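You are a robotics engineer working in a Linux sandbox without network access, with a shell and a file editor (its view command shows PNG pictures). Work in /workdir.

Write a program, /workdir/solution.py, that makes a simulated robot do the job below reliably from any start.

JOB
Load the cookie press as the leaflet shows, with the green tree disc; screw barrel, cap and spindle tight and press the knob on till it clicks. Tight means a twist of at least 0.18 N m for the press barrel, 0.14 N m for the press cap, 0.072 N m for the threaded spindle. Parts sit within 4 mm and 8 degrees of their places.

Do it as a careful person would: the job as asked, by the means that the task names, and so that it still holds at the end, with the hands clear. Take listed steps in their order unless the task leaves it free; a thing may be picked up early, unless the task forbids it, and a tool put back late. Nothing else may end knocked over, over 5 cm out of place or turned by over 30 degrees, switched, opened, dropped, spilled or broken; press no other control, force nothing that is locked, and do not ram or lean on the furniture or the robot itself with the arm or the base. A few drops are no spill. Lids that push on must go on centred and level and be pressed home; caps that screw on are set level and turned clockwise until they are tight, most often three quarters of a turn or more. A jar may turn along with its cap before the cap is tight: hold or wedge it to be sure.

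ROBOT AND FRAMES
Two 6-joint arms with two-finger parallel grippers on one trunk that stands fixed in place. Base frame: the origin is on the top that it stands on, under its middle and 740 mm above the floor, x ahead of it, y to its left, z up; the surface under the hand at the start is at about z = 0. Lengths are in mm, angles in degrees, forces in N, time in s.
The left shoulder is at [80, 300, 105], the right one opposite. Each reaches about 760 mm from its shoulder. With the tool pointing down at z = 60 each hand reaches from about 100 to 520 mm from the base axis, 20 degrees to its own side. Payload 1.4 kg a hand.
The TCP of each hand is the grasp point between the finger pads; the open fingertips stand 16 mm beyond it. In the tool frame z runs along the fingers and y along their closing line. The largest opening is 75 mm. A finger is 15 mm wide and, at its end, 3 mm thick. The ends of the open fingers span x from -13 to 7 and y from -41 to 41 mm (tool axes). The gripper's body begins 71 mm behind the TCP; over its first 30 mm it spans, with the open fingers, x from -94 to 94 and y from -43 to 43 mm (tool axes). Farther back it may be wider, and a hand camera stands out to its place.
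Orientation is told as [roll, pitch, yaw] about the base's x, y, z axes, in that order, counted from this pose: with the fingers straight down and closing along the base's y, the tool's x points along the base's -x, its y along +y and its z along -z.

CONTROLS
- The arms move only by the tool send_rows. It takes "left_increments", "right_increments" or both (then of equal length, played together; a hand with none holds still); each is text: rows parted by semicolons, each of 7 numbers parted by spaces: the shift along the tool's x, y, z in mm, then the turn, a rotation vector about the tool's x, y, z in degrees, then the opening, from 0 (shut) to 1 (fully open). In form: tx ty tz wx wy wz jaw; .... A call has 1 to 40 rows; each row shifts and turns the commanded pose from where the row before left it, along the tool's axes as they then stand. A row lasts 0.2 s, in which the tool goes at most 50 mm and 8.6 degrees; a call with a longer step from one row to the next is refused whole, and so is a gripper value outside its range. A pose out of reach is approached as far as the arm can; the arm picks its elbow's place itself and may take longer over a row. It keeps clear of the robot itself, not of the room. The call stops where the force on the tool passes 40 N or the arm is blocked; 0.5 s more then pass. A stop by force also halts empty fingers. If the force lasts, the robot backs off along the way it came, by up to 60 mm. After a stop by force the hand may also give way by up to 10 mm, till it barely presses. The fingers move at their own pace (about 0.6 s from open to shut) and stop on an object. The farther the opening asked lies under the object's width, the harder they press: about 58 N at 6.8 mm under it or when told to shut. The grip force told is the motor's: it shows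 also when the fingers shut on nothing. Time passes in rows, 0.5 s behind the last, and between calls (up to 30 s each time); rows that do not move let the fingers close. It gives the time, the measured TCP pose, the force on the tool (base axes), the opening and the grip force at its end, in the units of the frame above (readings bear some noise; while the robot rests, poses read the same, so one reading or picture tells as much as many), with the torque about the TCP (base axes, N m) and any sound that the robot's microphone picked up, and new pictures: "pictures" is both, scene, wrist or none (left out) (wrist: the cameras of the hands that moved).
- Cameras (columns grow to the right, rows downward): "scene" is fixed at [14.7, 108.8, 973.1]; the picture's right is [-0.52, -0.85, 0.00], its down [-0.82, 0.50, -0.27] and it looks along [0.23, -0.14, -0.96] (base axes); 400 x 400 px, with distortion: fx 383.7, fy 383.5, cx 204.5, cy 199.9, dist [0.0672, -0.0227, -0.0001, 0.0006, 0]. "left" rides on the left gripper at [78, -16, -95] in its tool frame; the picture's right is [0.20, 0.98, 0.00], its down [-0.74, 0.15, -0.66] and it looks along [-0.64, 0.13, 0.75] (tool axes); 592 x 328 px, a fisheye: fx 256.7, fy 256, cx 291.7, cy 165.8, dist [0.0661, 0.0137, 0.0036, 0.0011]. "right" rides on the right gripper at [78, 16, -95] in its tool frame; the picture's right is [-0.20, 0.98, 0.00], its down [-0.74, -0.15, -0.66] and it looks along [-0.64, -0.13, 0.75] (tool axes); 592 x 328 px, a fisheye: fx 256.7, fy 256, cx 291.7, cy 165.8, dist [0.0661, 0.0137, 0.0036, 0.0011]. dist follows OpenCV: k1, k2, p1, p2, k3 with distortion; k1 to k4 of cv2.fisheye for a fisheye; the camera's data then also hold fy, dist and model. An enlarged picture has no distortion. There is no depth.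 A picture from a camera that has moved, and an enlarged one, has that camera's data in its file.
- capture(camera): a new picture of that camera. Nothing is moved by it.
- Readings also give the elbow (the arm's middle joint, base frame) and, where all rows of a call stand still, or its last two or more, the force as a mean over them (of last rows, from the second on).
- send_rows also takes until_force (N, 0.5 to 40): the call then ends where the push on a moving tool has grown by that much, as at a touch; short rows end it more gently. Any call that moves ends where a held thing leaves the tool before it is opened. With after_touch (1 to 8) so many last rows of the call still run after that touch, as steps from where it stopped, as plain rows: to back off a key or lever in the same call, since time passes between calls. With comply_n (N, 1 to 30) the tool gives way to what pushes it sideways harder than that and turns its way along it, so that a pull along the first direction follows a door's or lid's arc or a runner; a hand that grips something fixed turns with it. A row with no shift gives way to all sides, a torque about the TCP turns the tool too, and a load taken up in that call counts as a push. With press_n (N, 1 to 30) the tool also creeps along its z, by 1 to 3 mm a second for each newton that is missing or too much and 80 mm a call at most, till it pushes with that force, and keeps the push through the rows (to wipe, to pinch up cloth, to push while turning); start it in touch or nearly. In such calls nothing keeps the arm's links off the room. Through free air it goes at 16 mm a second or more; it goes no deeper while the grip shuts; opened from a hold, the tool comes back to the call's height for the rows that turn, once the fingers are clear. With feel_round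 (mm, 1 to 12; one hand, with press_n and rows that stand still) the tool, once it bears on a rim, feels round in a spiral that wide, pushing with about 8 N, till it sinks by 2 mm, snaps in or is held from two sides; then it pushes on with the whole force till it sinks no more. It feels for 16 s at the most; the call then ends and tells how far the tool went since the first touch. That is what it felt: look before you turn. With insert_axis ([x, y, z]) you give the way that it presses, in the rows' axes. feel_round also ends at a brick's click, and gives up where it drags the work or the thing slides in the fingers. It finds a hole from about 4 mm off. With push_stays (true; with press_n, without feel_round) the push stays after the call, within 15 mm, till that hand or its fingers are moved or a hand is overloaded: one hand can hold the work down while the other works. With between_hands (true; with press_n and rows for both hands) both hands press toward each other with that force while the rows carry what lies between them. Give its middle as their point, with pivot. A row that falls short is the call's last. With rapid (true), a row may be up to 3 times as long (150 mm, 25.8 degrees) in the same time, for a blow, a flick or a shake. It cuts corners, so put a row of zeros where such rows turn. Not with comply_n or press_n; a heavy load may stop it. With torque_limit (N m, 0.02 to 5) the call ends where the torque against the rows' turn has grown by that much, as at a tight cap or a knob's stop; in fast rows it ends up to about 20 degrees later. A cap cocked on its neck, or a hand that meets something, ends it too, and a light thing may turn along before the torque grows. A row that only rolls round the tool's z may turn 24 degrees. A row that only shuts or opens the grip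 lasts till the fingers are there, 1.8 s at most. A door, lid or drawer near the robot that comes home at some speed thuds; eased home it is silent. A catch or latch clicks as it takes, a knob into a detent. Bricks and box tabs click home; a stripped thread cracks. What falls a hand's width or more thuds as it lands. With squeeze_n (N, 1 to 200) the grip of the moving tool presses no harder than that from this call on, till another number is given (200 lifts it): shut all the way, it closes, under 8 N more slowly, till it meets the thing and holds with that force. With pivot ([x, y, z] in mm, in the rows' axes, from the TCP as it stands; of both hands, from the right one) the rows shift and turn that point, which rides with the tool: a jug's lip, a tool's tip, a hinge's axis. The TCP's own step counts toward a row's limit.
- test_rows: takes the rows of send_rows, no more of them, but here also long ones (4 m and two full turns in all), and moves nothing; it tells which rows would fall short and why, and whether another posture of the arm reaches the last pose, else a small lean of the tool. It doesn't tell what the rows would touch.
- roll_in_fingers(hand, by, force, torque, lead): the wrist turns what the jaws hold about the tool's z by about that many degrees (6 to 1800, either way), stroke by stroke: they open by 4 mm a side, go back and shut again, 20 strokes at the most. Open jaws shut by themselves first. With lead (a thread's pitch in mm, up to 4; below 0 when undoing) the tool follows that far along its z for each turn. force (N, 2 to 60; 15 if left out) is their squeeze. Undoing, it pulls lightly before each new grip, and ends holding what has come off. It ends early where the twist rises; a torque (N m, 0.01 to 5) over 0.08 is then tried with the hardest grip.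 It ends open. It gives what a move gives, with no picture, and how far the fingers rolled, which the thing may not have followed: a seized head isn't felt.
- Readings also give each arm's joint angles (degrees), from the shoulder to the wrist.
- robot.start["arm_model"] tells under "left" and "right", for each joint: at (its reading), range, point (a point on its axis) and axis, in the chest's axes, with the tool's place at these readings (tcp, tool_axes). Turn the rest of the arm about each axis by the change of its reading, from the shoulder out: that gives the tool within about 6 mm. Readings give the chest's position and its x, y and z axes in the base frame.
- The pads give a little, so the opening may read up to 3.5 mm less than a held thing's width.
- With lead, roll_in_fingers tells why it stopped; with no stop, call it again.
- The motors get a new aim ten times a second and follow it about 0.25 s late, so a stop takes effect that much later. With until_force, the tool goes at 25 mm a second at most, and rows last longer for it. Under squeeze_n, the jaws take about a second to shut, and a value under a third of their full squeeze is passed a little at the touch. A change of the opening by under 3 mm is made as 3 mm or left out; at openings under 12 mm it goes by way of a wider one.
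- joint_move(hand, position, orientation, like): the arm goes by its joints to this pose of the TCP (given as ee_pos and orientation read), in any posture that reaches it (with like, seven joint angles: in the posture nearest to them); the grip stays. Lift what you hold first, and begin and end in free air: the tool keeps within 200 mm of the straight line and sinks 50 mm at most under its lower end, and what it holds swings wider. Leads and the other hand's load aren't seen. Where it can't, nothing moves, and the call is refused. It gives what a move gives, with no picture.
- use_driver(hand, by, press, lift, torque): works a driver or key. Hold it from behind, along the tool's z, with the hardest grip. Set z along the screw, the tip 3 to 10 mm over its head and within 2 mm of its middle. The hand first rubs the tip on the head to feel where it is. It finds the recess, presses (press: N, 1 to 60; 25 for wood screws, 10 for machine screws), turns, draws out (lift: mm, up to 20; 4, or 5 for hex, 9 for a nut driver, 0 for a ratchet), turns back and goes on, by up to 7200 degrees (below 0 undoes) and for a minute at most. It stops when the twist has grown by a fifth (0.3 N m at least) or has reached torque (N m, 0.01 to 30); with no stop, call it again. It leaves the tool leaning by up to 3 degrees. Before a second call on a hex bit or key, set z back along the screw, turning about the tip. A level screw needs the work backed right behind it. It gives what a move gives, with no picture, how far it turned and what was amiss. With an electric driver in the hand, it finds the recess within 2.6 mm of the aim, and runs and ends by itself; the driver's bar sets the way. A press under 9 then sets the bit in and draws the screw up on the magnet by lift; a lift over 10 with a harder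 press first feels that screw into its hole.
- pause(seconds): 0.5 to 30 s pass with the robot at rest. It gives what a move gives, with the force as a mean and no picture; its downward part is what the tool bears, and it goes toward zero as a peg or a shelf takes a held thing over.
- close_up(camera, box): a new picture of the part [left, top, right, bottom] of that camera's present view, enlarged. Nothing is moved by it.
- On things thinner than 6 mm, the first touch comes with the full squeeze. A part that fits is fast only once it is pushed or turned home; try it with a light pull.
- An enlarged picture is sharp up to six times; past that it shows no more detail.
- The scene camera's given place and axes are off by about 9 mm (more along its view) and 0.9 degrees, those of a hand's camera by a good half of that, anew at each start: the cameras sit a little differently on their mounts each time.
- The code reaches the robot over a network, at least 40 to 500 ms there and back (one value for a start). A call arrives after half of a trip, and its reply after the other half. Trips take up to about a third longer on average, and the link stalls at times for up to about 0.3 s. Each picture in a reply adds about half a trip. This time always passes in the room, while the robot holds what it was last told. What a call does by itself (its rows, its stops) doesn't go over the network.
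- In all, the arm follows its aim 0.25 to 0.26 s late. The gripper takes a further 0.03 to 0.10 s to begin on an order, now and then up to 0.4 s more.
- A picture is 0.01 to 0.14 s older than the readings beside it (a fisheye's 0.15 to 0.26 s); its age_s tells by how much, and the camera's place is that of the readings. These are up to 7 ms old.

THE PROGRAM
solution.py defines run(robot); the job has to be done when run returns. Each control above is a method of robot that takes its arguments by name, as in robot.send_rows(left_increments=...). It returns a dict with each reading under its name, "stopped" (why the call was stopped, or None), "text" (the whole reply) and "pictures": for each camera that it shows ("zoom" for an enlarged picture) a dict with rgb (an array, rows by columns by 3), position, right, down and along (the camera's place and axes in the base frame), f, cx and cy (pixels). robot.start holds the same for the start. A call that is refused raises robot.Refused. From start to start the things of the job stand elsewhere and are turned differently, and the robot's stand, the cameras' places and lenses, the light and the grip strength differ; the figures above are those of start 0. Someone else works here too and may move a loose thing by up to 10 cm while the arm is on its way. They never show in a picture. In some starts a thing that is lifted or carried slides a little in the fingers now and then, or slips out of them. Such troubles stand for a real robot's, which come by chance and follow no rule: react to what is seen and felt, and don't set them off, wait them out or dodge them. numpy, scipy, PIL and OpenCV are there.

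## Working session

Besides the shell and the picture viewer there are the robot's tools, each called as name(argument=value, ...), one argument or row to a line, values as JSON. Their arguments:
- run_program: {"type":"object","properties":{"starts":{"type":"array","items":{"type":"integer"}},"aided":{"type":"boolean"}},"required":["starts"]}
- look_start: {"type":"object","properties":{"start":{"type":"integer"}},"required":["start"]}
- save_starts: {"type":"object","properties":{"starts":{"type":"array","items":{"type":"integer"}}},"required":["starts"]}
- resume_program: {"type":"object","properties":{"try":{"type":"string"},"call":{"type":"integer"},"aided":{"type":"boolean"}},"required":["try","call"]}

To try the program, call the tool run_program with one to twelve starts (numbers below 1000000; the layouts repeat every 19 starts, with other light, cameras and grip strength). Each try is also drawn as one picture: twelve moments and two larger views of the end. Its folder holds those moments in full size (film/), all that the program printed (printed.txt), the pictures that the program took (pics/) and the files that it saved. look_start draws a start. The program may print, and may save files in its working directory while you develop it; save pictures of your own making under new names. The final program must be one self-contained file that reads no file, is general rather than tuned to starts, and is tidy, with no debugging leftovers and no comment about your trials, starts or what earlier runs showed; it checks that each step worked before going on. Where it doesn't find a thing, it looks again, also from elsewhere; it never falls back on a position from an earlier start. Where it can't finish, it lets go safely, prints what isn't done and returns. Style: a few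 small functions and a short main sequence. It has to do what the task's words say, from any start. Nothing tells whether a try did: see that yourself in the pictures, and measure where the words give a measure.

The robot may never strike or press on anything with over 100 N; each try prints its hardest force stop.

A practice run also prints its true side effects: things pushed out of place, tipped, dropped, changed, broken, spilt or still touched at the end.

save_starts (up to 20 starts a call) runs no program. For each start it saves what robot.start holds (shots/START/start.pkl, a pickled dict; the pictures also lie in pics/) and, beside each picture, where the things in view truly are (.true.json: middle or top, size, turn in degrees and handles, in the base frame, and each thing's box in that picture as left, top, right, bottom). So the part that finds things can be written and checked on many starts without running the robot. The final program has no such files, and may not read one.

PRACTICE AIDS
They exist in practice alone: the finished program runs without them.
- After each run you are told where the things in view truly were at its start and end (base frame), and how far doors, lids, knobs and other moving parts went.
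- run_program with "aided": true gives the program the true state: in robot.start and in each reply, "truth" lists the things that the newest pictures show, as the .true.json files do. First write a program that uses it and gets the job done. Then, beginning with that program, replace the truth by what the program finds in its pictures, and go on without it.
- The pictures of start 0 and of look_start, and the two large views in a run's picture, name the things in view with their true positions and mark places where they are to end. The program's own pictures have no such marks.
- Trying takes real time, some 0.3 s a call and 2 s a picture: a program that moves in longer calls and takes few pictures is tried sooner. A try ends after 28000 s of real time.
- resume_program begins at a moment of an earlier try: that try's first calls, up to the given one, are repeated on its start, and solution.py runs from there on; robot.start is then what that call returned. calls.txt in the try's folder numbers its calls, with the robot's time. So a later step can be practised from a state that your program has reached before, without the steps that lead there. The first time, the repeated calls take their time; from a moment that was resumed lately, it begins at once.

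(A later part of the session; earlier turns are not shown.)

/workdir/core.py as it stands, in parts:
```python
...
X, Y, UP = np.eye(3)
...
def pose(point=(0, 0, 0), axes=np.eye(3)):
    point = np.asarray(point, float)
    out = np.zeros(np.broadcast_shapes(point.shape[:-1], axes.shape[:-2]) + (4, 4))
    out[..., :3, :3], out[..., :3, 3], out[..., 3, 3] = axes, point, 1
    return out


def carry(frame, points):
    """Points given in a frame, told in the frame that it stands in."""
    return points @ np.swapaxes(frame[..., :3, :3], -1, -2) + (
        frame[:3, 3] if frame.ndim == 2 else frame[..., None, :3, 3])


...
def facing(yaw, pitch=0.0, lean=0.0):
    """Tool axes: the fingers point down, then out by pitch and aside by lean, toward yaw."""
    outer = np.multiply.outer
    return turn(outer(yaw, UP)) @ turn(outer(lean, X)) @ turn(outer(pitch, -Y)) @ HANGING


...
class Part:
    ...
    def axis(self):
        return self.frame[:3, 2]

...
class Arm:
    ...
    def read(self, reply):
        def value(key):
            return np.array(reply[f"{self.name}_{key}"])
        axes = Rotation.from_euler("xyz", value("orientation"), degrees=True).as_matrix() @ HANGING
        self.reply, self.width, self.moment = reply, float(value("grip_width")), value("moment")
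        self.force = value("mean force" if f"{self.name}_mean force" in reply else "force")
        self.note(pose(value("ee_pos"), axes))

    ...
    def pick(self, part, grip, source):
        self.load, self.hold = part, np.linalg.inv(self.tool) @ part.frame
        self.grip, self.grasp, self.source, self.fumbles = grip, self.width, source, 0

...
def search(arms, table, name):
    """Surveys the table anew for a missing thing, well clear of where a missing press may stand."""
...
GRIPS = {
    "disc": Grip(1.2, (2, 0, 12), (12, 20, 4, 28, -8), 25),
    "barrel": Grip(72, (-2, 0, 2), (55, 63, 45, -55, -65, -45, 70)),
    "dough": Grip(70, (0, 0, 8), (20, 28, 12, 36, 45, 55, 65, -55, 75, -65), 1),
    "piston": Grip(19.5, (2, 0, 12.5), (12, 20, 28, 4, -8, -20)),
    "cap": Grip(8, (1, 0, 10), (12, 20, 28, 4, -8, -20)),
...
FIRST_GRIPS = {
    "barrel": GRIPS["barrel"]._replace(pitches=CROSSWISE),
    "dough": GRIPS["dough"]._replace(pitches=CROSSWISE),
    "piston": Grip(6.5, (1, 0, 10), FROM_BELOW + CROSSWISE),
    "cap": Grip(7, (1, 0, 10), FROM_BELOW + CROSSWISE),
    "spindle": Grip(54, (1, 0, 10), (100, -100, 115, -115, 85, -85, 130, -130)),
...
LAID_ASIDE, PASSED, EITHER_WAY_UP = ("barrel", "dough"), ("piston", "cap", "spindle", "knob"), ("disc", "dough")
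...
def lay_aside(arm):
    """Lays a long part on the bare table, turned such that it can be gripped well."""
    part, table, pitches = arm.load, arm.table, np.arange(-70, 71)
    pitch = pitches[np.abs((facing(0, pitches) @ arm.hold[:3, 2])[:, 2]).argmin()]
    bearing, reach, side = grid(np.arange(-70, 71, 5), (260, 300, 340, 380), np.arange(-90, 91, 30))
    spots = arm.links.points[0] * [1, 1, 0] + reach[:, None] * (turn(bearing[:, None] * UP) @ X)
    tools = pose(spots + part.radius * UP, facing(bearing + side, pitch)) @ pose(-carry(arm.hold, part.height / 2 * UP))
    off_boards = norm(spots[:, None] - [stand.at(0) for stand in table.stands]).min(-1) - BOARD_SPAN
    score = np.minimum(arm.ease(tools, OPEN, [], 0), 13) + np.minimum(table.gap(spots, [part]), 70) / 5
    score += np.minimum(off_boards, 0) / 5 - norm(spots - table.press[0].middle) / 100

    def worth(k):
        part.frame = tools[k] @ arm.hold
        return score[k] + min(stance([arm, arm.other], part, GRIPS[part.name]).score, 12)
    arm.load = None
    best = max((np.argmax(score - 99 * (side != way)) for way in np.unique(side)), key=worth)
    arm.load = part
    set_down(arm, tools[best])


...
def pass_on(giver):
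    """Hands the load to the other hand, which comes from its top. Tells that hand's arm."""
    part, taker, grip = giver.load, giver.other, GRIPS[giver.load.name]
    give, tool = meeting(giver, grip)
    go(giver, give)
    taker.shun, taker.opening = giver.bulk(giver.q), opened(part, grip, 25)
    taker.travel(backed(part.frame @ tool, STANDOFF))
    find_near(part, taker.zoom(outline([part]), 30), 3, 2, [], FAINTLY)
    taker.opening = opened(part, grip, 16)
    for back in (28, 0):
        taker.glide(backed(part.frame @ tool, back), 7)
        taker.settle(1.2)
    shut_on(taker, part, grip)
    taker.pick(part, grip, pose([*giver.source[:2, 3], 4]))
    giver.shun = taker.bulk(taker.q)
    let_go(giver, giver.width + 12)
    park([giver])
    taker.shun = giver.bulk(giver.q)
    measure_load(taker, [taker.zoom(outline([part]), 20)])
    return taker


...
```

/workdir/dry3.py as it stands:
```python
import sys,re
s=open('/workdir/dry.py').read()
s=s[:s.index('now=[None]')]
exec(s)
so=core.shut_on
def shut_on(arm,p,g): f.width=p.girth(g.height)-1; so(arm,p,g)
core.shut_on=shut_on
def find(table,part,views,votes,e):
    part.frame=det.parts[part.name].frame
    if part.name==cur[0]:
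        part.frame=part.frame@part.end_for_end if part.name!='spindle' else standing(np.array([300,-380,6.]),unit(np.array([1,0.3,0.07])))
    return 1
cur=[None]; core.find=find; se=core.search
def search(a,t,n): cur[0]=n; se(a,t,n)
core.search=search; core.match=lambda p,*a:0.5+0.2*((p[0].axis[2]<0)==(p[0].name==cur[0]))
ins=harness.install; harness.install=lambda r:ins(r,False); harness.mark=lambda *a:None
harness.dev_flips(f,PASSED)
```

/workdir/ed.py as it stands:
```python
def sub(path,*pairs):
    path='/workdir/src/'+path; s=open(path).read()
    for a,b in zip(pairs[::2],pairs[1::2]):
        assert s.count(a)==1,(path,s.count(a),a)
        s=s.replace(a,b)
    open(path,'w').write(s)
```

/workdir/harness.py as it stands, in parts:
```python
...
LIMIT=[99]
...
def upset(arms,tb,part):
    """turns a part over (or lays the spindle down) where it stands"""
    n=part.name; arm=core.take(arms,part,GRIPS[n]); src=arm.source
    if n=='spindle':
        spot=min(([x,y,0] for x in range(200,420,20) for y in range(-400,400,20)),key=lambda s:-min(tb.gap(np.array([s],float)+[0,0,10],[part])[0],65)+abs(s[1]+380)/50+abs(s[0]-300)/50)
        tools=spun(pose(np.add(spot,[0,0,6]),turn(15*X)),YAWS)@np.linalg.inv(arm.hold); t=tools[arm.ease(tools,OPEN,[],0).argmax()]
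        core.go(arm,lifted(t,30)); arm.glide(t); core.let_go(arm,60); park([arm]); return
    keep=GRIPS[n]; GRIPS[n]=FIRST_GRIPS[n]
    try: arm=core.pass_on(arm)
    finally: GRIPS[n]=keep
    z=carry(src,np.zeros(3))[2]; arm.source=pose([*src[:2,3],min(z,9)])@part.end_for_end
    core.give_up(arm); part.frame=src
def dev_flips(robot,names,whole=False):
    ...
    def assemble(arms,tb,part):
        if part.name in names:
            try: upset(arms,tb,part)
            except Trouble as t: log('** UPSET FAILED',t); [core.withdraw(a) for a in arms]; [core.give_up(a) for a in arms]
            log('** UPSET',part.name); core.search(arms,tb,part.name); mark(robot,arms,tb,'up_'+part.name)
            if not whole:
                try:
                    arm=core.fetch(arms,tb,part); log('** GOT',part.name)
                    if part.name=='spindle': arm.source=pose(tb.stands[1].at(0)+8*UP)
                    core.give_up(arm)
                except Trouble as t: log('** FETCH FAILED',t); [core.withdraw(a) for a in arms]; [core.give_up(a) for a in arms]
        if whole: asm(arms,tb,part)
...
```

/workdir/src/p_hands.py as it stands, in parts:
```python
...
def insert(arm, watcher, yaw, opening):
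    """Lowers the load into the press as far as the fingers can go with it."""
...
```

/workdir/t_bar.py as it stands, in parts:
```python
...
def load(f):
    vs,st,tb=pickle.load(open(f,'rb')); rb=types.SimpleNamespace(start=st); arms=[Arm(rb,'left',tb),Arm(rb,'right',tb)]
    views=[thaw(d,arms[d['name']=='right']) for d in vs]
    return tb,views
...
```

```bash
cd /workdir && cat build.sh && mkdir -p tmp/src_hand && cp src/*.py tmp/src_hand/ && diff tmp/src_056/p_hands.py src/p_hands.py | grep '^<' ; diff tmp/src_056/n_look.py src/n_look.py; diff tmp/src_056/z_main.py src/z_main.py; diff tmp/src_056/d_arm.py src/d_arm.py; cp runs/052_start77/solution.py solution.py; cat dry.py; cat src/q_screw.py
```

```text
cat /workdir/src/*.py > /workdir/core.py
<     "spindle": Grip(89, (-1, 0, 4), (30, 25, 36, 45, 55, 65, -55, -65)),
< CROSSWISE = (80, -80, 65, -65, 95, -95, 55, -55, 110, -110)       # pitches for a part that is only laid aside
< LONG, EITHER_WAY_UP = ("barrel", "dough", "spindle"), ("disc", "dough")
< def opened(part, spare):
<     return min(part.girth(GRIPS[part.name].height) + spare, OPEN)
< def stance(arms, part, aside):
<     """The best arm and grip to take a part with and, unless it is only laid aside, to put it in."""
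<     grip, turns = GRIPS[part.name], spun(np.eye(4), YAWS)
<     width = opened(part, 9)
<     if part.name in EITHER_WAY_UP or (aside and part.name == "barrel"):
<     for (rank, pitch), arm in itertools.product(enumerate(CROSSWISE if aside else grip.pitches), near_first):
<                                arm.ease(backed(tools, STANDOFF), opened(part, 25), [], ground(part)) + 3)
<             if worth > best.score and not aside:
< def approach(arms, part, aside):
<     for _ in range(3):
<         _, arm, tool = stance(arms, part, aside)
<         foot, axis, arm.opening = part.at(0), part.axis, opened(part, 25)
<         if norm(part.at(0) - foot) < 9 and angle(part.axis, axis) < 6:
<             break
<     return arm, part.frame @ tool
<     part, start, pivot = arm.load, arm.load.frame, arm.tool @ pose(GRIPS[arm.load.name].spot)
< def shut_on(arm, part):
<     opening, width = arm.opening, opened(part, 0)
<     arm.jaws(0, 6, squeeze_n=GRIPS[part.name].squeeze)
<     if not 0.7 * width < arm.width < width + 4:
< def take(arms, part, aside=False):
<     grip, width = GRIPS[part.name], opened(part, 0)
<     arm, tool = approach(arms, part, aside)
<     shut_on(arm, part)
<     arm.load, arm.hold = part, np.linalg.inv(arm.tool) @ part.frame
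<     arm.grasp, arm.source, arm.fumbles = arm.width, part.frame, 0
<         return score[k] + min(stance([arm, arm.other], part, False).score, 12)
<     """Takes a part such that it can go in foot first. One that lies badly for that is first laid aside."""
<     if part.name == "barrel" and not at_press(table, part):
<         tell_ends(arms, part)
<     if part.name in LONG and part.axis[2] < 0.7 and stance(arms, part, False).score < 6:
<         lay_aside(take(arms, part, aside=True))
<     return take(arms, part)
<     opening = opened(part, 4 if part.name == "piston" else 12)
52,53c52,63
<     view = arm.zoom(outline([part]), 30)
<     find_near(part, view, (3, 3, 1.8), 3, arm.table.around(part), FAINTLY if part.confirmed else SURELY)
---
>     """Finds a part from close by, and which way up it is. In doubt it counts as upright."""
>     view, others, found = arm.zoom(outline([part]), 30), arm.table.around(part), []
>     starts = [part.frame]
>     if part.name in PASSED:
>         starts.append(part.frame @ pose(2 * FIRST_GRIPS[part.name].height * UP, turn(180 * X)))
>     for part.frame in starts:
>         with suppress(Missing):
>             find_near(part, view, (3, 3, 1.8), 3, others, FAINTLY if part.confirmed else SURELY)
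>             found.append((match([part], [view], others, 3) + 0.05 * (part.axis[2] > 0.7), part.frame))
>     _, part.frame = max(found, key=lambda option: option[0], default=(0, starts[0]))
>     if not found:
>         raise Missing(part.name)
21,22c21,23
<             tool = arm.source @ np.linalg.inv(arm.hold)
<             if arm.load.name in LONG and arm.ease(tool, arm.width, arm.table.stands, 0) < 0:
---
>             tools = spun(arm.source, YAWS) @ np.linalg.inv(arm.hold)
>             room = arm.ease(tools, arm.width + 12, arm.table.stands, 0) - effort(arm, tools)
>             if arm.load.name in LAID_ASIDE and room.max() < 0:
25c26
<                 set_down(arm, tool)
---
>                 set_down(arm, tools[room.argmax()])
39c40
<                 put_in(next((arm for arm in arms if arm.load), None) or fetch(arms, table, part))
---
>                 put_in(fetch(arms, table, part))
18c18,19
<         self.grasp = self.source = None     # the grip's width on it, and its frame where it was taken
---
>         self.grip = self.grasp = None       # the kind of grip on it, and that grip's width
>         self.source = None                  # its frame where it may be put back
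92a94,97
>     def pick(self, part, grip, source):
>         self.load, self.hold = part, np.linalg.inv(self.tool) @ part.frame
>         self.grip, self.grasp, self.source, self.fumbles = grip, self.width, source, 0
> 
152a158,162
>     def hand(self, q, width):
>         """Balls that cover the hand in a posture."""
>         balls = hand_balls(width, self.side)
>         return np.c_[carry(self.links.forward(q + self.offsets)[0], balls[:, :3]), balls[:, 3]]
> 
155,157c165,166
<         balls, tool = hand_balls(self.span, self.side), self.links.forward(q + self.offsets)[0]
<         balls = np.r_[np.c_[carry(tool, balls[:, :3]), balls[:, 3]][balls[:, 3] > 9],
<                       np.pad(self.limbs(q, 1), ((0, 0), (0, 1)), constant_values=LIMB)]
---
>         balls = self.hand(q, self.span)
>         balls = np.r_[balls[balls[:, 3] > 9], np.pad(self.limbs(q, 1), ((0, 0), (0, 1)), constant_values=LIMB)]
"""python dry.py N.. : blind dry run of core.run on detected tables"""
from off import *
import importlib, harness, dev
src=open('/workdir/fake.py').read(); exec(src[src.index('class Fake'):src.index('import off\n_resume')])
class Blind(Fake):
    width=40
    def send_rows(s,**kw):
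        r=Fake.send_rows(s,**kw)
        for h in('left','right'):
            if h+'_increments' in kw:
                o=float(kw[h+'_increments'].split()[-1])*75; s.r[h+'_grip_width']=o if o>0 else s.width
        s.r['text']='snap'; s.r['left_finger_force']=s.r['right_finger_force']=5; return dict(s.r)
    def capture(s,camera):
        p=s.close_up(camera,[0,0,10,10])['pictures']['zoom']; return dict(pictures={camera:dict(s.start['pictures'][camera],**{k:p[k] for k in('position','right','down','along')})})
n=int(sys.argv[1]); d=f'/workdir/tmp/fake{sys.argv[2]}_start{n}'; os.makedirs(d,exist_ok=True); os.chdir(d)
f=Blind(n); cal,_=calibrated(n); det=pickle.load(open(f'/workdir/tmp/table{n}.pkl','rb'))[0]
if n==18: ref=Table(); ref_table(n,ref); det.parts['piston']=ref.parts['piston']
def calibrate(arms,views):
    for a,c in zip(arms,cal): a.offsets,a.mount=c.offsets,c.mount; a.note(a.reading)
    log('views',len(views))
def find(table,part,views,votes,e): part.frame=det.parts[part.name].frame; return 1
core.calibrate=calibrate; core.find_leaflet=lambda v:det.leaflet; core.find=find; core.colour_votes=lambda *a:None; core.sight=lambda *a,**k:True; core.rim_edge=lambda p,v,r,h:float((r==21)==bool(int(sys.argv[2]))); core.colour_shows=lambda *a:True
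now=[None]; asm=core.assemble
def assemble(arms,tb,p): now[:]=[p,tb]; f.width=p.girth(GRIPS[p.name].height)-(4 if p.name=="dough" else 1); asm(arms,tb,p)
core.assemble=assemble; core.last_twists=lambda p:np.zeros(2); core.is_tight=lambda p:len(p.twists)>2 and now[0].at(0)[2]-now[1].press[0].at(0)[2]-PLACES[now[0].name].seat<0.3
t=time.time(); robot=Spy(f); harness.install(robot,False); core.run(robot); dev.F.flush()
L=open('log.txt').read().split('\n')
print(n,robot.n,'calls',round(f.r['clock']),'s cpu',round(time.time()-t),*[l for l in L if l.startswith('views')],*[l.split()[2][0]+l.split()[4]+'/'+l.split()[6]+'A'*(l.split()[-1]=='True') for l in L if l.startswith('<< stance')],'|',*[l.split()[2][0]+l.split()[4]+':'+l.split()[6] for l in L if l.startswith('<< best_turner')],'|',*[l.split()[2][0]+'/'.join(l.split()[4::2]) for l in L if l.startswith('<< watcher')])
# ---------------------------------------------------------------- screwing

# How a threaded part is gripped, its thread's lead, the twist that is tight in N m, and the push in N
# by which the table's friction holds the press against that twist.
Thread = namedtuple("Thread", "grip lead tight push")
THREADS = {
    "barrel": Thread(Grip(95, (0, 0, 4), (12, 20, 4, 28)), 3, 0.18, 28),
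    "cap": Thread(GRIPS["cap"]._replace(pitches=(12, 20, 28, 4)), 3, 0.14, 23),
    "spindle": Thread(GRIPS["spindle"]._replace(pitches=(25, 30, 20, 36, 45)), 4, 0.072, 19),
}


def free_turn(arm, part, hold):
    """The first yaw and the span of the longest free stroke round a part's axis."""
    tools = spun(part.frame, YAWS) @ np.linalg.inv(hold)
    rooms = [arm.ease(backed(tools, by), OPEN, arm.table.press, 0) for by in (0, 35)]
    return longest_run((rooms[0] > 9) & (rooms[1] > 3))


def best_turner(arms, part, grip):
    """The arm and the hold that give the longest strokes."""
    def worth(option):
        arm, pitch = option
        return free_turn(arm, part, holding(grip, pitch))[1] * (1 - abs(pitch - 12) / 60) * (1 - 0.15 * arm.parked)
    arm, pitch = max(itertools.product(arms, grip.pitches), key=worth)
    return arm, holding(grip, pitch)


def last_twists(part):
    """The last two twists read, less the wrist's own friction, which the first ones show."""
    return np.array(part.twists[-2:]) - min(np.median(part.twists[:15]), 0.13)


def is_tight(part):
    spare = last_twists(part) - THREADS[part.name].tight
    return spare.min() > 0 and spare.mean() > 0.035


def stroke(arm, part, hold, start, span, force):
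    """Turns the gripped part clockwise under a downward force, noting the twists. Tells the yaw that it got to."""
    pieces, lead, sink = int(span / 26 + 1), THREADS[part.name].lead, 0

    def postures(angles, sink):
        frames = spun(lifted(part.frame, -lead * angles / 360 - sink), start - angles)
        return arm.joints(frames @ np.linalg.inv(hold))[0]
    arm.move(rest=3, push=np.linspace(0, force, 4))
    height = arm.tool[2, 3]
    for piece, angles in enumerate(np.split(np.linspace(0, span, 4 * pieces + 1)[1:], pieces)):
        sink = np.clip(sink + 0.3 * (force - arm.force[2]) + force / 40, -3, 10)       # the fingers creep down
        arm.move(postures(angles, sink), push=force)
        part.twists.append(arm.moment[2])
        if piece and (is_tight(part) or norm((arm.tool - arm.aim)[:2, 3]) > 14):
            break
    crept = np.clip(height - arm.tool[2, 3] - lead * angles[-1] / 360 - 3, 0, 8)
    arm.move(postures(angles[-1:], crept), rest=3, push=np.linspace(force, 0, 5)[1:])
    part.turned += angles[-1]
    return start - angles[-1]


def follow(arm, part):
    """Finds the press, and how high the part that is being screwed in stands in it."""
    table, rim = arm.table, PLACES[part.name].rim
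    view = arm.zoom(np.r_[outline([part]), table.press[0].circle(32, rim)])
    if not sight([part], [view], (2, 2, 1.2), (0.3, 0.3, 0), part.centre, table.press):
        raise Trouble(f"the {part.name} doesn't show on the press")
    foot = part.middle - part.height / 2 * UP
    table.stack(np.append(foot[:2], table.press[0].at(0)[2]), 0)
    find_press(table, [view], rim, part)
    part.level = foot[2] - table.press[0].at(0)[2]
    table.stack(foot, part.level)


def screw(arms, table, part):
    thread, place = THREADS[part.name], PLACES[part.name]
    arm, hold = best_turner(arms, part, thread.grip)
    opening = part.girth(thread.grip.height) + 16

    def gripping(yaw):
        return spun(part.frame, yaw) @ np.linalg.inv(hold)
    start, span = free_turn(arm, part, hold)
    go(arm, backed(gripping(start), 35))
    arm.opening = opening
    follow(arm, part)
    full = (place.rest - place.seat) / thread.lead * 360
    limit = max(full, part.turned) + 360
    while part.turned < limit and span > 20:
        arm.glide(gripping(start), 7)
        arm.settle(1.5)
        arm.jaws(0, squeeze_n=200)
        yaw = stroke(arm, part, hold, start, span, thread.push)
        part.level = max(part.level - thread.lead * (start - yaw) / 360, place.seat)
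        table.stack(np.append(carry(arm.tool @ hold, thread.grip.height * UP)[:2], table.press[0].at(0)[2]), 0)
        arm.jaws(opening)
        if not is_tight(part):
            start, span = free_turn(arm, part, hold)
            start = yaw + (start - yaw + 90) % 360 - 90
        arm.move(arm.joints(gripping(np.linspace(yaw, start, int(abs(start - yaw) / 6) + 2)))[0], rest=2)
        follow(arm, part)
        if is_tight(part) and (part.level < place.seat + 1.5 or part.turned > 0.8 * full):
            arm.retreat()
            part.level = place.seat
            print(f"The {part.name} is tight: it took {last_twists(part).mean():.2f} N m.")
            return
    raise Trouble(f"the {part.name} doesn't get tight")
```

```bash
cd /workdir && cat ed.py && python - <<'E'
from ed import sub
sub('src/p_hands.py','''    """Lays a long part on the bare table, turned such that it can be gripped well."""
    part, table, pitches = arm.load, arm.table, np.arange(-70, 71)
    pitch = pitches[np.abs((facing(0, pitches) @ arm.hold[:3, 2])[:, 2]).argmin()]
''','''    """Puts the load on the bare table, lying if it is long, and turned such that it can be gripped well."""
    part, table, pitches = arm.load, arm.table, np.arange(-70, 71)
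    steep = np.abs((facing(0, pitches) @ arm.hold[:3, 2])[:, 2])
    pitch = pitches[steep.argmin() if part.height > 2 * part.radius else steep.argmax()]
''')
sub('src/p_hands.py','''    tools = pose(spots + part.radius * UP, facing(bearing + side, pitch)) @ pose(-carry(arm.hold, part.height / 2 * UP))
''','''    tools = pose(spots + min(part.radius, part.height / 2) * UP, facing(bearing + side, pitch))
    tools = tools @ pose(-carry(arm.hold, part.height / 2 * UP))
''')
sub('src/p_hands.py','taker.pick(part, grip, pose([*giver.source[:2, 3], 4]))','taker.pick(part, grip, giver.source)')
sub('src/z_main.py','if arm.load.name in LAID_ASIDE and room.max() < 0:','if room.max() < 0:')
sub('src/n_look.py','''    if part.name in PASSED:
        starts''','''    if part.name in PASSED and (arm.table.failures or part.axis[2] < 0.7):
        starts''')
sub('harness.py','''    keep=GRIPS[n]; GRIPS[n]=FIRST_GRIPS[n]
    try: arm=core.pass_on(arm)
    finally: GRIPS[n]=keep
''','''    keep=GRIPS[n]; GRIPS[n]=FIRST_GRIPS[n]; km=core.meeting; s=open('/workdir/core.py').read()
    exec(s[s.index('def meeting'):s.index('def pass_on')].replace('-90 * taker.side','90 * taker.side'),core.__dict__)
    try: arm=core.pass_on(arm)
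    finally: GRIPS[n]=keep; core.meeting=km
''')
sub('harness.py',"core.search(arms,tb,part.name); mark","tb.failures=1; core.search(arms,tb,part.name); mark")
sub('harness.py',"""        if part.name in names:
            try: upset""","""        if part.name in names:
            tb.failures=0
            try: upset""")
sub('dry.py','(4 if p.name=="dough" else 1)','(5 if p.name=="dough" else 1)')
E
sh build.sh; export OMP_NUM_THREADS=1; (timeout 500 python dry3.py 2 1 > tmp/d3.txt 2>&1 &) ; timeout 500 python dry.py 3 1; sleep 20; cat tmp/d3.txt; grep -v '  fit' tmp/fake1_start2/log.txt | cut -c1-200 | tail -70
```

```text
def sub(path,*pairs):
    path='/workdir/src/'+path; s=open(path).read()
    for a,b in zip(pairs[::2],pairs[1::2]):
        assert s.count(a)==1,(path,s.count(a),a)
        s=s.replace(a,b)
    open(path,'w').write(s)
The barrel is tight: it took 0.00 N m.
The cap is tight: it took 0.00 N m.
The spindle is tight: it took 0.00 N m.
The press is loaded, tight and has its knob on.
3 660 calls 1134 s cpu 56 views 16 l16.0/12 r14.5/-55 r14.5/-55 r12.5/125 r12.5/125 r15.8/12 r15.5/12 r16.0/30 r14.3/35 | r12:150 r12:150 r30:84 | r264/69/22/5 l258/53/21/12 l247/68/25/6 l322/66/26/0 l275/66/26/6 l300/65/26/36 l277/68/21/6
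while clearing the left hand: the left arm can't reach there
while clearing the left hand: the left arm can't reach there
while clearing the left hand: the left arm can't reach there
while clearing the left hand: the left arm can't reach there
The press is loaded, tight and has its knob on.
while clearing the left hand: the left arm can't reach there
>> withdraw 240 right
!! while clearing the left hand: the left arm can't reach there
<< stance right score 15.1 pitch 28 aside False
 #241 478.30000000000024 l n4  [186.07, 456.19, 277.58] [5.97, -33.99, 46.12] F [-1.2, -0.5, -0.5] [-0.05, 0.0, 0.0] w 21.0 5  ['snap']
 #242 482.2000000000002 r n16  [225.78, -187.34, 75.93] [5.3, -25.5, -55.27] F [-0.3, 0.5, -0.1] [0.0, 0.01, 0.0] w 69.0 5  ['snap']
 #244 483.7000000000002 r n4  [231.91, -194.47, 58.51] [5.32, -25.66, -55.29] F [-0.3, 0.5, -0.1] [0.0, 0.01, 0.0] w 60.0 5  ['snap']
 #245 485.80000000000024 r n7  [240.52, -204.58, 33.61] [5.34, -25.92, -55.31] F [-0.3, 0.5, -0.1] [0.0, 0.01, 0.0] w 60.0 5  ['snap']
 #246 487.90000000000026 r n7 {'squeeze_n': 200} [240.52, -204.58, 33.61] [5.34, -25.92, -55.31] F [-0.3, 0.5, -0.1] [0.0, 0.01, 0.0] w 43.0 5  ['snap']
 #247 490.40000000000026 r n9  [240.21, -204.82, 83.63] [5.34, -25.92, -55.31] F [-0.3, 0.5, -0.1] [0.0, 0.01, 0.0] w 43.0 5  ['snap']
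<< take right w 43.0 | T [ 245. -216.   18.] t0 y-45
>> pass_on 248 right
<< meeting [218.  34. 283.] z [0.7  0.24 0.68] pitch 152 room -60
** UPSET FAILED the right arm can't reach there
>> withdraw 248 left
>> withdraw 248 right
 #249 492.30000000000024 r n6  [240.21, -204.82, 83.63] [5.34, -25.92, -55.31] F [-0.3, 0.5, -0.1] [0.0, 0.01, 0.0] w 43.0 5  ['snap']
 #250 495.2000000000002 r n11  [239.8, -205.14, 153.62] [5.34, -25.92, -55.31] F [-0.3, 0.5, -0.1] [0.0, 0.01, 0.0] w 43.0 5  ['snap']
!! while clearing the left hand: the left arm can't reach there
 #251 497.1000000000002 r n6  [239.96, -205.01, 79.02] [5.58, -26.38, -49.44] F [-0.3, 0.5, -0.1] [0.0, 0.01, 0.0] w 43.0 5  ['snap']
 #252 499.2000000000002 r n7  [240.16, -204.87, 46.01] [5.58, -26.38, -49.44] F [-0.3, 0.5, -0.1] [0.0, 0.01, 0.0] w 43.0 5  ['snap']
 #253 500.5000000000002 r n3  [240.18, -204.85, 43.01] [5.58, -26.38, -49.44] F [-0.3, 0.5, -0.1] [0.0, 0.01, 0.0] w 43.0 5  ['snap']
 #254 501.80000000000024 r n3  [240.2, -204.84, 40.0] [5.58, -26.38, -49.44] F [-0.3, 0.5, -0.1] [0.0, 0.01, 0.0] w 43.0 5  ['snap']
 #255 503.10000000000025 r n3  [240.22, -204.83, 37.0] [5.58, -26.38, -49.44] F [-0.3, 0.5, -0.1] [0.0, 0.01, 0.0] w 43.0 5  ['snap']
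 #256 504.40000000000026 r n3  [240.24, -204.81, 34.0] [5.57, -26.38, -49.44] F [-0.3, 0.5, -0.1] [0.0, 0.01, 0.0] w 43.0 5  ['snap']
 #257 505.7000000000003 r n3  [240.25, -204.8, 31.0] [5.57, -26.38, -49.43] F [-0.3, 0.5, -0.1] [0.0, 0.01, 0.0] w 43.0 5  ['snap']
 #258 507.0000000000003 r n3  [240.27, -204.79, 28.0] [5.57, -26.38, -49.43] F [-0.3, 0.5, -0.1] [0.0, 0.01, 0.0] w 43.0 5  ['snap']
 #259 508.3000000000003 r n3  [240.29, -204.77, 25.0] [5.57, -26.38, -49.43] F [-0.3, 0.5, -0.1] [0.0, 0.01, 0.0] w 43.0 5  ['snap']
 #260 509.6000000000003 r n3  [240.31, -204.76, 22.0] [5.57, -26.38, -49.43] F [-0.3, 0.5, -0.1] [0.0, 0.01, 0.0] w 43.0 5  ['snap']
 #261 511.1000000000003 r n4  [240.31, -204.76, 22.0] [5.57, -26.38, -49.43] F [-0.3, 0.5, -0.1] [0.0, 0.01, 0.0] w 54.975 5  ['snap']
 #262 513.0000000000003 r n6  [230.0, -194.92, 48.65] [5.59, -26.12, -49.43] F [-0.3, 0.5, -0.1] [0.0, 0.01, 0.0] w 54.975 5  ['snap']
 #263 516.9000000000003 r n16  [212.97, -452.52, 287.29] [0.99, -38.46, -49.49] F [-0.3, 0.5, -0.1] [0.0, 0.01, 0.0] w 75.0 5  ['snap']
** UPSET knob
>> search 263 knob
 #264 518.4000000000003 l n4  [186.07, 456.19, 277.58] [5.97, -33.99, 46.12] F [-1.2, -0.5, -0.5] [-0.05, 0.0, 0.0] w 43.0 5  ['snap']
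 #265 521.5000000000003 l n12  [314.73, 314.77, 209.42] [4.22, -11.37, -3.17] F [-1.2, -0.5, -0.5] [-0.05, 0.0, 0.0] w 43.0 5  ['snap']
 #267 524.2000000000004 l n10  [254.98, 145.08, 209.19] [4.42, -12.65, -23.3] F [-1.2, -0.5, -0.5] [-0.05, 0.0, 0.0] w 43.0 5  ['snap']
 #269 528.3000000000004 l n17  [231.05, 40.26, 222.28] [28.74, -11.53, -109.22] F [-1.2, -0.5, -0.5] [-0.05, 0.0, 0.0] w 43.0 5  ['snap']
 #271 531.4000000000004 l n12  [171.29, 91.13, 269.01] [6.28, -35.21, -49.25] F [-1.2, -0.5, -0.5] [-0.05, 0.0, 0.0] w 43.0 5  ['snap']
 #273 534.5000000000005 l n12  [224.58, 173.72, 183.44] [-32.41, -37.34, 20.74] F [-1.2, -0.5, -0.5] [-0.05, 0.0, 0.0] w 43.0 5  ['snap']
 #275 538.6000000000005 l n17  [255.49, 341.46, 265.88] [30.24, -26.63, -72.13] F [-1.2, -0.5, -0.5] [-0.05, 0.0, 0.0] w 43.0 5  ['snap']
 #277 543.7000000000005 l n22  [186.08, 456.19, 277.61] [5.97, -33.99, 46.12] F [-1.2, -0.5, -0.5] [-0.05, 0.0, 0.0] w 43.0 5  ['snap']
 #278 547.2000000000005 r n14  [332.81, -290.66, 159.75] [0.01, -3.48, 0.95] F [-0.3, 0.5, -0.1] [0.0, 0.01, 0.0] w 75.0 5  ['snap']
 #280 551.1000000000005 r n16  [222.77, -324.28, 168.79] [-15.4, -5.76, 82.33] F [-0.3, 0.5, -0.1] [0.0, 0.01, 0.0] w 75.0 5  ['snap']
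 #282 554.6000000000005 r n14  [227.01, -272.3, 159.85] [-0.07, -6.48, 10.96] F [-0.3, 0.5, -0.1] [0.0, 0.01, 0.0] w 75.0 5  ['snap']
 #284 557.1000000000005 r n9  [253.98, -115.19, 159.89] [1.11, -3.25, 20.92] F [-0.3, 0.5, -0.1] [0.0, 0.01, 0.0] w 75.0 5  ['snap']
 #286 561.2000000000005 r n17  [213.77, -13.66, 173.64] [-26.7, -7.97, 103.33] F [-0.3, 0.5, -0.1] [0.0, 0.01, 0.0] w 75.0 5  ['snap']
 #288 564.7000000000005 r n14  [155.61, -65.97, 277.07] [2.66, -38.08, 44.52] F [-0.3, 0.5, -0.1] [0.0, 0.01, 0.0] w 75.0 5  ['snap']
 #290 567.8000000000005 r n12  [222.8, -148.88, 200.91] [41.12, -35.04, -23.85] F [-0.3, 0.5, -0.1] [0.0, 0.01, 0.0] w 75.0 5  ['snap']
 #292 571.9000000000005 r n17  [269.93, -326.44, 277.99] [-33.26, -31.64, 74.54] F [-0.3, 0.5, -0.1] [0.0, 0.01, 0.0] w 75.0 5  ['snap']
 #294 576.8000000000005 r n21  [212.83, -452.38, 287.15] [0.99, -38.4, -49.49] F [-0.3, 0.5, -0.1] [0.0, 0.01, 0.0] w 75.0 5  ['snap']
<< find disc 1.00
<< find cross disc 1.00
<< find star disc 1.00
<< find knob 1.00
<< find dough 1.00
<< find barrel 1.00
<< find piston 1.00
<< find spindle 1.00
<< chart cap [205. 456. 265.] t23 ring [230. -37.  15.] t0 disc [235. 149.  27.] t2 cross disc [233.  89.  27.] t1 star disc [237. 210.  26.] t1 knob [ 234. -222.   23.] t178 dough [337. 191.  48.] t0
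>> pass_on 294 left
<< meeting [222.  63. 241.] z [ 0.08  0.82 -0.56] pitch 28 room -64
** FETCH FAILED the left arm can't reach there
>> withdraw 294 left
 #295 578.7000000000005 l n6  [186.08, 456.2, 277.61] [5.97, -33.99, 46.12] F [-1.2, -0.5, -0.5] [-0.05, 0.0, 0.0] w 43.0 5  ['snap']
 #296 580.0000000000005 l n3  [186.08, 456.2, 277.61] [5.97, -33.99, 46.12] F [-1.2, -0.5, -0.5] [-0.05, 0.0, 0.0] w 43.0 5  ['snap']
>> withdraw 296 right
!! while clearing the left hand: the left arm can't reach there
!! The press is loaded, tight and has its knob on.
!! while clearing the left hand: the left arm can't reach there
END 296 580.0000000000005 cpu 32Traceback (most recent call last):
  File "<stdin>", line 2, in <module>
  File "/workdir/ed.py", line 2, in sub
    path='/workdir/src/'+path; s=open(path).read()
                                 ~~~~^^^^^^
FileNotFoundError: [Errno 2] No such file or directory: '/workdir/src/src/p_hands.py'
```

```bash
cd /workdir && python - <<'E'
from ed import sub
sub('p_hands.py','''    """Lays a long part on the bare table, turned such that it can be gripped well."""
    part, table, pitches = arm.load, arm.table, np.arange(-70, 71)
    pitch = pitches[np.abs((facing(0, pitches) @ arm.hold[:3, 2])[:, 2]).argmin()]
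''','''    """Puts the load on the bare table, lying if it is long, and turned such that it can be gripped well."""
    part, table, pitches = arm.load, arm.table, np.arange(-70, 71)
    steep = np.abs((facing(0, pitches) @ arm.hold[:3, 2])[:, 2])
    pitch = pitches[steep.argmin() if part.height > 2 * part.radius else steep.argmax()]
''')
sub('p_hands.py','''    tools = pose(spots + part.radius * UP, facing(bearing + side, pitch)) @ pose(-carry(arm.hold, part.height / 2 * UP))
''','''    tools = pose(spots + min(part.radius, part.height / 2) * UP, facing(bearing + side, pitch))
    tools = tools @ pose(-carry(arm.hold, part.height / 2 * UP))
''')
sub('p_hands.py','taker.pick(part, grip, pose([*giver.source[:2, 3], 4]))','taker.pick(part, grip, giver.source)')
sub('z_main.py','if arm.load.name in LAID_ASIDE and room.max() < 0:','if room.max() < 0:')
sub('n_look.py','''    if part.name in PASSED:
        starts''','''    if part.name in PASSED and (arm.table.failures or part.axis[2] < 0.7):
        starts''')
sub('../harness.py','''    keep=GRIPS[n]; GRIPS[n]=FIRST_GRIPS[n]
    try: arm=core.pass_on(arm)
    finally: GRIPS[n]=keep
''','''    keep=GRIPS[n]; GRIPS[n]=FIRST_GRIPS[n]; km=core.meeting; s=open('/workdir/core.py').read()
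    exec(s[s.index('def meeting'):s.index('def pass_on')].replace('-90 * taker.side','90 * taker.side'),core.__dict__)
    try: arm=core.pass_on(arm)
    finally: GRIPS[n]=keep; core.meeting=km
''')
sub('../harness.py',"core.search(arms,tb,part.name); mark","tb.failures=1; core.search(arms,tb,part.name); mark")
sub('../harness.py',"""        if part.name in names:
            try: upset""","""        if part.name in names:
            tb.failures=0
            try: upset""")
sub('../dry.py','(4 if p.name=="dough" else 1)','(5 if p.name=="dough" else 1)')
E
sh build.sh; export OMP_NUM_THREADS=1; (timeout 500 python dry3.py 2 1 > tmp/d3.txt 2>&1 &) ; timeout 500 python dry3.py 5 1; sleep 5; cat tmp/d3.txt; for n in 2 5; do grep -v '  fit\|^ #\|<< find\|<< chart' tmp/fake1_start$n/log.txt | cut -c1-200 | tail -70; done
```

```text
while clearing the left hand: the left arm can't reach there
The press is loaded, tight and has its knob on.
The press is loaded, tight and has its knob on.
** GOT piston
>> lay_aside 117 piston
<< stance left score 15.5 pitch 20 aside False
<< stance left score 15.5 pitch 20 aside False
<< stance left score 15.5 pitch 20 aside False
<< stance left score 15.5 pitch 20 aside False
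<< stance left score 15.5 pitch 20 aside False
<< stance left score 15.5 pitch 20 aside False
<< stance left score 15.5 pitch 20 aside False
<< stance right score 16.0 pitch 12 aside False
<< take right w 54.5 | T [ 356. -181.   21.] t0 y-130
>> pass_on 137 right
<< pass_on left w 54.5 | T [ 356. -181.   21.] t0 y-130
** UPSET cap
>> search 160 cap
<< stance right score 16.0 pitch 165 aside True
<< take right w 54.5 | T [ 356. -181.   21.] t0 y-130
>> pass_on 201 right
<< meeting [303.  41. 285.] z [-0.    1.    0.05] pitch 28 room 29
<< pass_on left w 54.5 | T [ 356. -181.   21.] t0 y-130
** GOT cap
>> lay_aside 211 cap
<< stance left score 14.3 pitch 20 aside False
<< stance left score 14.3 pitch 20 aside False
<< stance left score 14.3 pitch 20 aside False
<< stance left score 14.3 pitch 20 aside False
<< stance left score 14.4 pitch 20 aside False
<< stance left score 14.3 pitch 20 aside False
<< stance left score 14.3 pitch 20 aside False
<< stance right score 16.0 pitch 30 aside False
<< take right w 21.0 | T [ 327. -247.   62.] t0 y-89
** UPSET spindle
>> search 236 spindle
<< stance right score 16.0 pitch 100 aside True
<< stance right score 15.5 pitch -100 aside True
<< take right w 9.0 | T [ 327. -247.   62.] t0 y-89
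>> pass_on 279 right
<< meeting [310. -73. 357.] z [ 0.48  0.88 -0.03] pitch 30 room 23
<< pass_on left w 21.0 | T [ 327. -247.   62.] t0 y-89
** GOT spindle
>> lay_aside 289 spindle
<< stance none score 0 pitch - aside False
<< stance none score 0 pitch - aside False
<< stance none score 0 pitch - aside False
<< stance none score 0 pitch - aside False
<< stance none score 0 pitch - aside False
<< stance none score 0 pitch - aside False
<< stance none score 0 pitch - aside False
<< stance right score 15.1 pitch 28 aside False
<< take right w 43.0 | T [ 245. -216.   18.] t0 y-45
>> pass_on 310 right
<< pass_on left w 43.0 | T [ 245. -216.   18.] t0 y-45
** UPSET knob
>> search 333 knob
<< stance right score 16.0 pitch 165 aside True
<< take right w 43.0 | T [ 245. -216.   18.] t0 y-45
>> pass_on 374 right
<< meeting [274.  -5. 289.] z [ 0.08  1.   -0.02] pitch 35 room 31
<< pass_on left w 43.0 | T [ 245. -216.   18.] t0 y-45
** GOT knob
>> lay_aside 384 knob
<< stance left score 14.8 pitch 35 aside False
<< stance left score 14.8 pitch 35 aside False
<< stance left score 14.8 pitch 35 aside False
<< stance left score 14.8 pitch 35 aside False
<< stance left score 14.7 pitch 35 aside False
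<< stance left score 14.8 pitch 35 aside False
<< stance left score 14.7 pitch 35 aside False
!! The press is loaded, tight and has its knob on.
END 397 838.3999999999999 cpu 48
>> lay_aside 117 piston
<< stance left score 15.6 pitch 12 aside False
<< stance left score 15.6 pitch 12 aside False
<< stance left score 15.6 pitch 12 aside False
<< stance left score 15.6 pitch 12 aside False
<< stance left score 15.6 pitch 12 aside False
<< stance left score 15.6 pitch 12 aside False
<< stance left score 15.6 pitch 12 aside False
<< stance right score 16.0 pitch 12 aside False
<< take right w 54.5 | T [287. -64.  21.] t0 y91
>> pass_on 137 right
<< pass_on left w 54.5 | T [287. -64.  21.] t0 y91
** UPSET cap
>> search 161 cap
<< stance right score 16.0 pitch 165 aside True
<< take right w 54.5 | T [287. -64.  21.] t0 y91
>> pass_on 202 right
<< meeting [265.  18. 227.] z [0.02 1.   0.06] pitch 28 room 26
<< pass_on left w 54.5 | T [287. -64.  21.] t0 y91
** GOT cap
>> lay_aside 212 cap
<< stance left score 15.4 pitch 12 aside False
<< stance left score 15.4 pitch 12 aside False
<< stance left score 15.4 pitch 12 aside False
<< stance left score 15.4 pitch 12 aside False
<< stance left score 15.4 pitch 12 aside False
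<< stance left score 15.4 pitch 12 aside False
<< stance left score 15.4 pitch 12 aside False
<< stance right score 16.0 pitch 30 aside False
<< take right w 21.0 | T [ 290. -200.   62.] t0 y-90
** UPSET spindle
>> search 237 spindle
<< stance right score 16.0 pitch 100 aside True
<< stance right score 15.5 pitch -100 aside True
<< take right w 9.0 | T [ 290. -200.   62.] t0 y-90
>> pass_on 280 right
<< meeting [332.  38. 385.] z [ 0.51  0.79 -0.33] pitch 25 room 22
<< pass_on left w 21.0 | T [ 290. -200.   62.] t0 y-90
** GOT spindle
>> lay_aside 290 spindle
<< stance none score 0 pitch - aside False
<< stance none score 0 pitch - aside False
<< stance none score 0 pitch - aside False
<< stance none score 0 pitch - aside False
<< stance none score 0 pitch - aside False
<< stance none score 0 pitch - aside False
<< stance none score 0 pitch - aside False
!! while clearing the left hand: the left arm can't reach there
<< stance right score 16.0 pitch 28 aside False
<< take right w 43.0 | T [ 288. -147.   18.] t0 y-63
>> pass_on 298 right
<< pass_on left w 43.0 | T [ 288. -147.   18.] t0 y-63
** UPSET knob
>> search 322 knob
<< stance right score 16.0 pitch 165 aside True
<< take right w 43.0 | T [ 288. -147.   18.] t0 y-63
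>> pass_on 363 right
<< meeting [273.  -5. 289.] z [ 0.16  0.99 -0.01] pitch 35 room 38
<< pass_on left w 43.0 | T [ 288. -147.   18.] t0 y-63
** GOT knob
>> lay_aside 373 knob
<< stance left score 14.8 pitch 35 aside False
<< stance left score 14.4 pitch 35 aside False
<< stance left score 14.9 pitch 35 aside False
<< stance right score 16.0 pitch 28 aside False
<< stance right score 16.0 pitch 28 aside False
<< stance right score 16.0 pitch 28 aside False
<< stance right score 16.0 pitch 28 aside False
!! The press is loaded, tight and has its knob on.
END 386 826.1000000000005 cpu 53
```

```bash
cd /workdir && python - <<'E'
from ed import sub
sub('p_hands.py','''    """Puts the load on the bare table, lying if it is long, and turned such that it can be gripped well."""
    part, table, pitches = arm.load, arm.table, np.arange(-70, 71)
    steep = np.abs((facing(0, pitches) @ arm.hold[:3, 2])[:, 2])
    pitch = pitches[steep.argmin() if part.height > 2 * part.radius else steep.argmax()]
''','''    """Lays or stands the load on the bare table, turned such that it can be gripped well."""
    part, table, pitches = arm.load, arm.table, np.arange(-70, 71)
    steep = np.abs((facing(0, pitches) @ arm.hold[:3, 2])[:, 2])
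    pitch, level = (pitches[steep.argmin()], part.radius) if part.name in LAID_ASIDE else \\
        (pitches[steep.argmax()], part.height / 2)
''')
sub('p_hands.py','''    tools = pose(spots + min(part.radius, part.height / 2) * UP, facing(bearing + side, pitch))
    tools = tools @ pose(-carry(arm.hold, part.height / 2 * UP))
''','''    tools = pose(spots + level * UP, facing(bearing + side, pitch)) @ pose(-carry(arm.hold, part.height / 2 * UP))
''')
E
sh build.sh; cat > solution.py <<'E'
import sys; sys.path.insert(0,'/workdir')
from harness import *
LIMIT[0]=8
def run(robot): dev_flips(robot,PASSED)
E
```

```text
(no output)
```

run_program(
  starts=[2,5],
  aided=true,
)

```text
start 2: the program ran to its end; ended at 1193 s after 396 calls; force stops 0; side effects: none; picture: runs/057_start2/film.png
truly, at the start (base frame, mm): press nose ring middle [235.0, -29.0, 11.0], turned -80.0 degrees; tree disc middle [235.0, 160.0, 23.0], turned -90.0 degrees; chilled dough log middle [335.0, 205.0, 47.0], turned -90.0 degrees; piston middle [186.0, -138.0, 19.0], turned 134.0 degrees; press barrel middle [351.0, 135.0, 32.0], turned 89.0 degrees; press cap middle [356.0, -181.0, 21.0], turned -130.0 degrees; threaded spindle middle [327.0, -247.0, 62.0], turned -89.0 degrees; press knob middle [245.0, -216.0, 18.0], turned -45.0 degrees; parts board middle [275.0, -198.0, 18.0], turned -89.0 degrees; star disc middle [235.0, 222.0, 23.0], turned -90.0 degrees; disc board middle [290.0, 160.0, 11.0], turned -90.0 degrees; cross disc middle [235.0, 98.0, 23.0], turned -90.0 degrees; leaflet middle [534.0, -17.0, 133.0], turned -94.0 degrees
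truly, at the end (base frame, mm): press nose ring middle [235.0, -29.0, 11.0], turned -80.0 degrees; tree disc middle [235.0, 160.0, 23.0], turned -90.0 degrees; chilled dough log middle [335.0, 205.0, 47.0], turned -90.0 degrees; piston middle [435.0, 282.0, 11.0], turned -10.0 degrees; press barrel middle [351.0, 135.0, 32.0], turned 89.0 degrees; press cap middle [332.0, -24.0, 13.0], turned -55.0 degrees; threaded spindle middle [327.0, -398.0, 9.0], turned -153.0 degrees; press knob middle [351.0, 341.0, 10.0], turned -3.0 degrees; star disc middle [235.0, 222.0, 23.0], turned -90.0 degrees; parts board middle [275.0, -198.0, 18.0], turned -89.0 degrees; disc board middle [290.0, 160.0, 11.0], turned -90.0 degrees; cross disc middle [235.0, 98.0, 23.0], turned -90.0 degrees
The press is loaded, tight and has its knob on.

start 5: the program ran to its end; ended at 1560 s after 444 calls; force stops 1, the hardest at 40 N; side effects: none; picture: runs/057_start5/film.png
truly, at the start (base frame, mm): press nose ring middle [211.0, 25.0, 11.0], turned -85.0 degrees; tree disc middle [185.0, 210.0, 23.0], turned -90.0 degrees; chilled dough log middle [256.0, 209.0, 47.0], turned -166.0 degrees; piston middle [190.0, -100.0, 19.0], turned -90.0 degrees; press barrel middle [324.0, 190.0, 32.0], turned 111.0 degrees; press cap middle [287.0, -64.0, 21.0], turned 91.0 degrees; threaded spindle middle [290.0, -200.0, 62.0], turned -90.0 degrees; press knob middle [288.0, -147.0, 18.0], turned -63.0 degrees; disc board middle [240.0, 210.0, 11.0], turned -90.0 degrees; star disc middle [185.0, 272.0, 23.0], turned -90.0 degrees; parts board middle [240.0, -150.0, 18.0], turned -90.0 degrees; leaflet middle [495.0, 59.0, 133.0], turned -92.0 degrees; cross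 disc middle [185.0, 148.0, 23.0], turned -90.0 degrees; chocolate cookie middle [794.0, 79.0, 119.0], turned -96.0 degrees
truly, at the end (base frame, mm): press nose ring middle [211.0, 25.0, 11.0], turned -85.0 degrees; tree disc middle [185.0, 210.0, 23.0], turned -90.0 degrees; chilled dough log middle [256.0, 209.0, 47.0], turned -166.0 degrees; piston middle [186.0, -96.0, 19.0], turned -46.0 degrees; press barrel middle [324.0, 190.0, 32.0], turned 111.0 degrees; press cap middle [312.0, 18.0, 13.0], turned -85.0 degrees; threaded spindle middle [495.0, -315.0, 9.0], turned 129.0 degrees; press knob middle [356.0, 362.0, 10.0], turned 179.0 degrees; star disc middle [185.0, 272.0, 23.0], turned -90.0 degrees; disc board middle [240.0, 210.0, 11.0], turned -90.0 degrees; cross disc middle [185.0, 148.0, 23.0], turned -90.0 degrees; parts board middle [240.0, -150.0, 18.0], turned -90.0 degrees
while clearing the left hand: the left arm was stopped (stopped in row 1 (left hand): the force on the tool passed its limit at 40 N (the readings are from after the stop); the commanded pose is now the measured one)
The press is loaded, tight and has its knob on.
```

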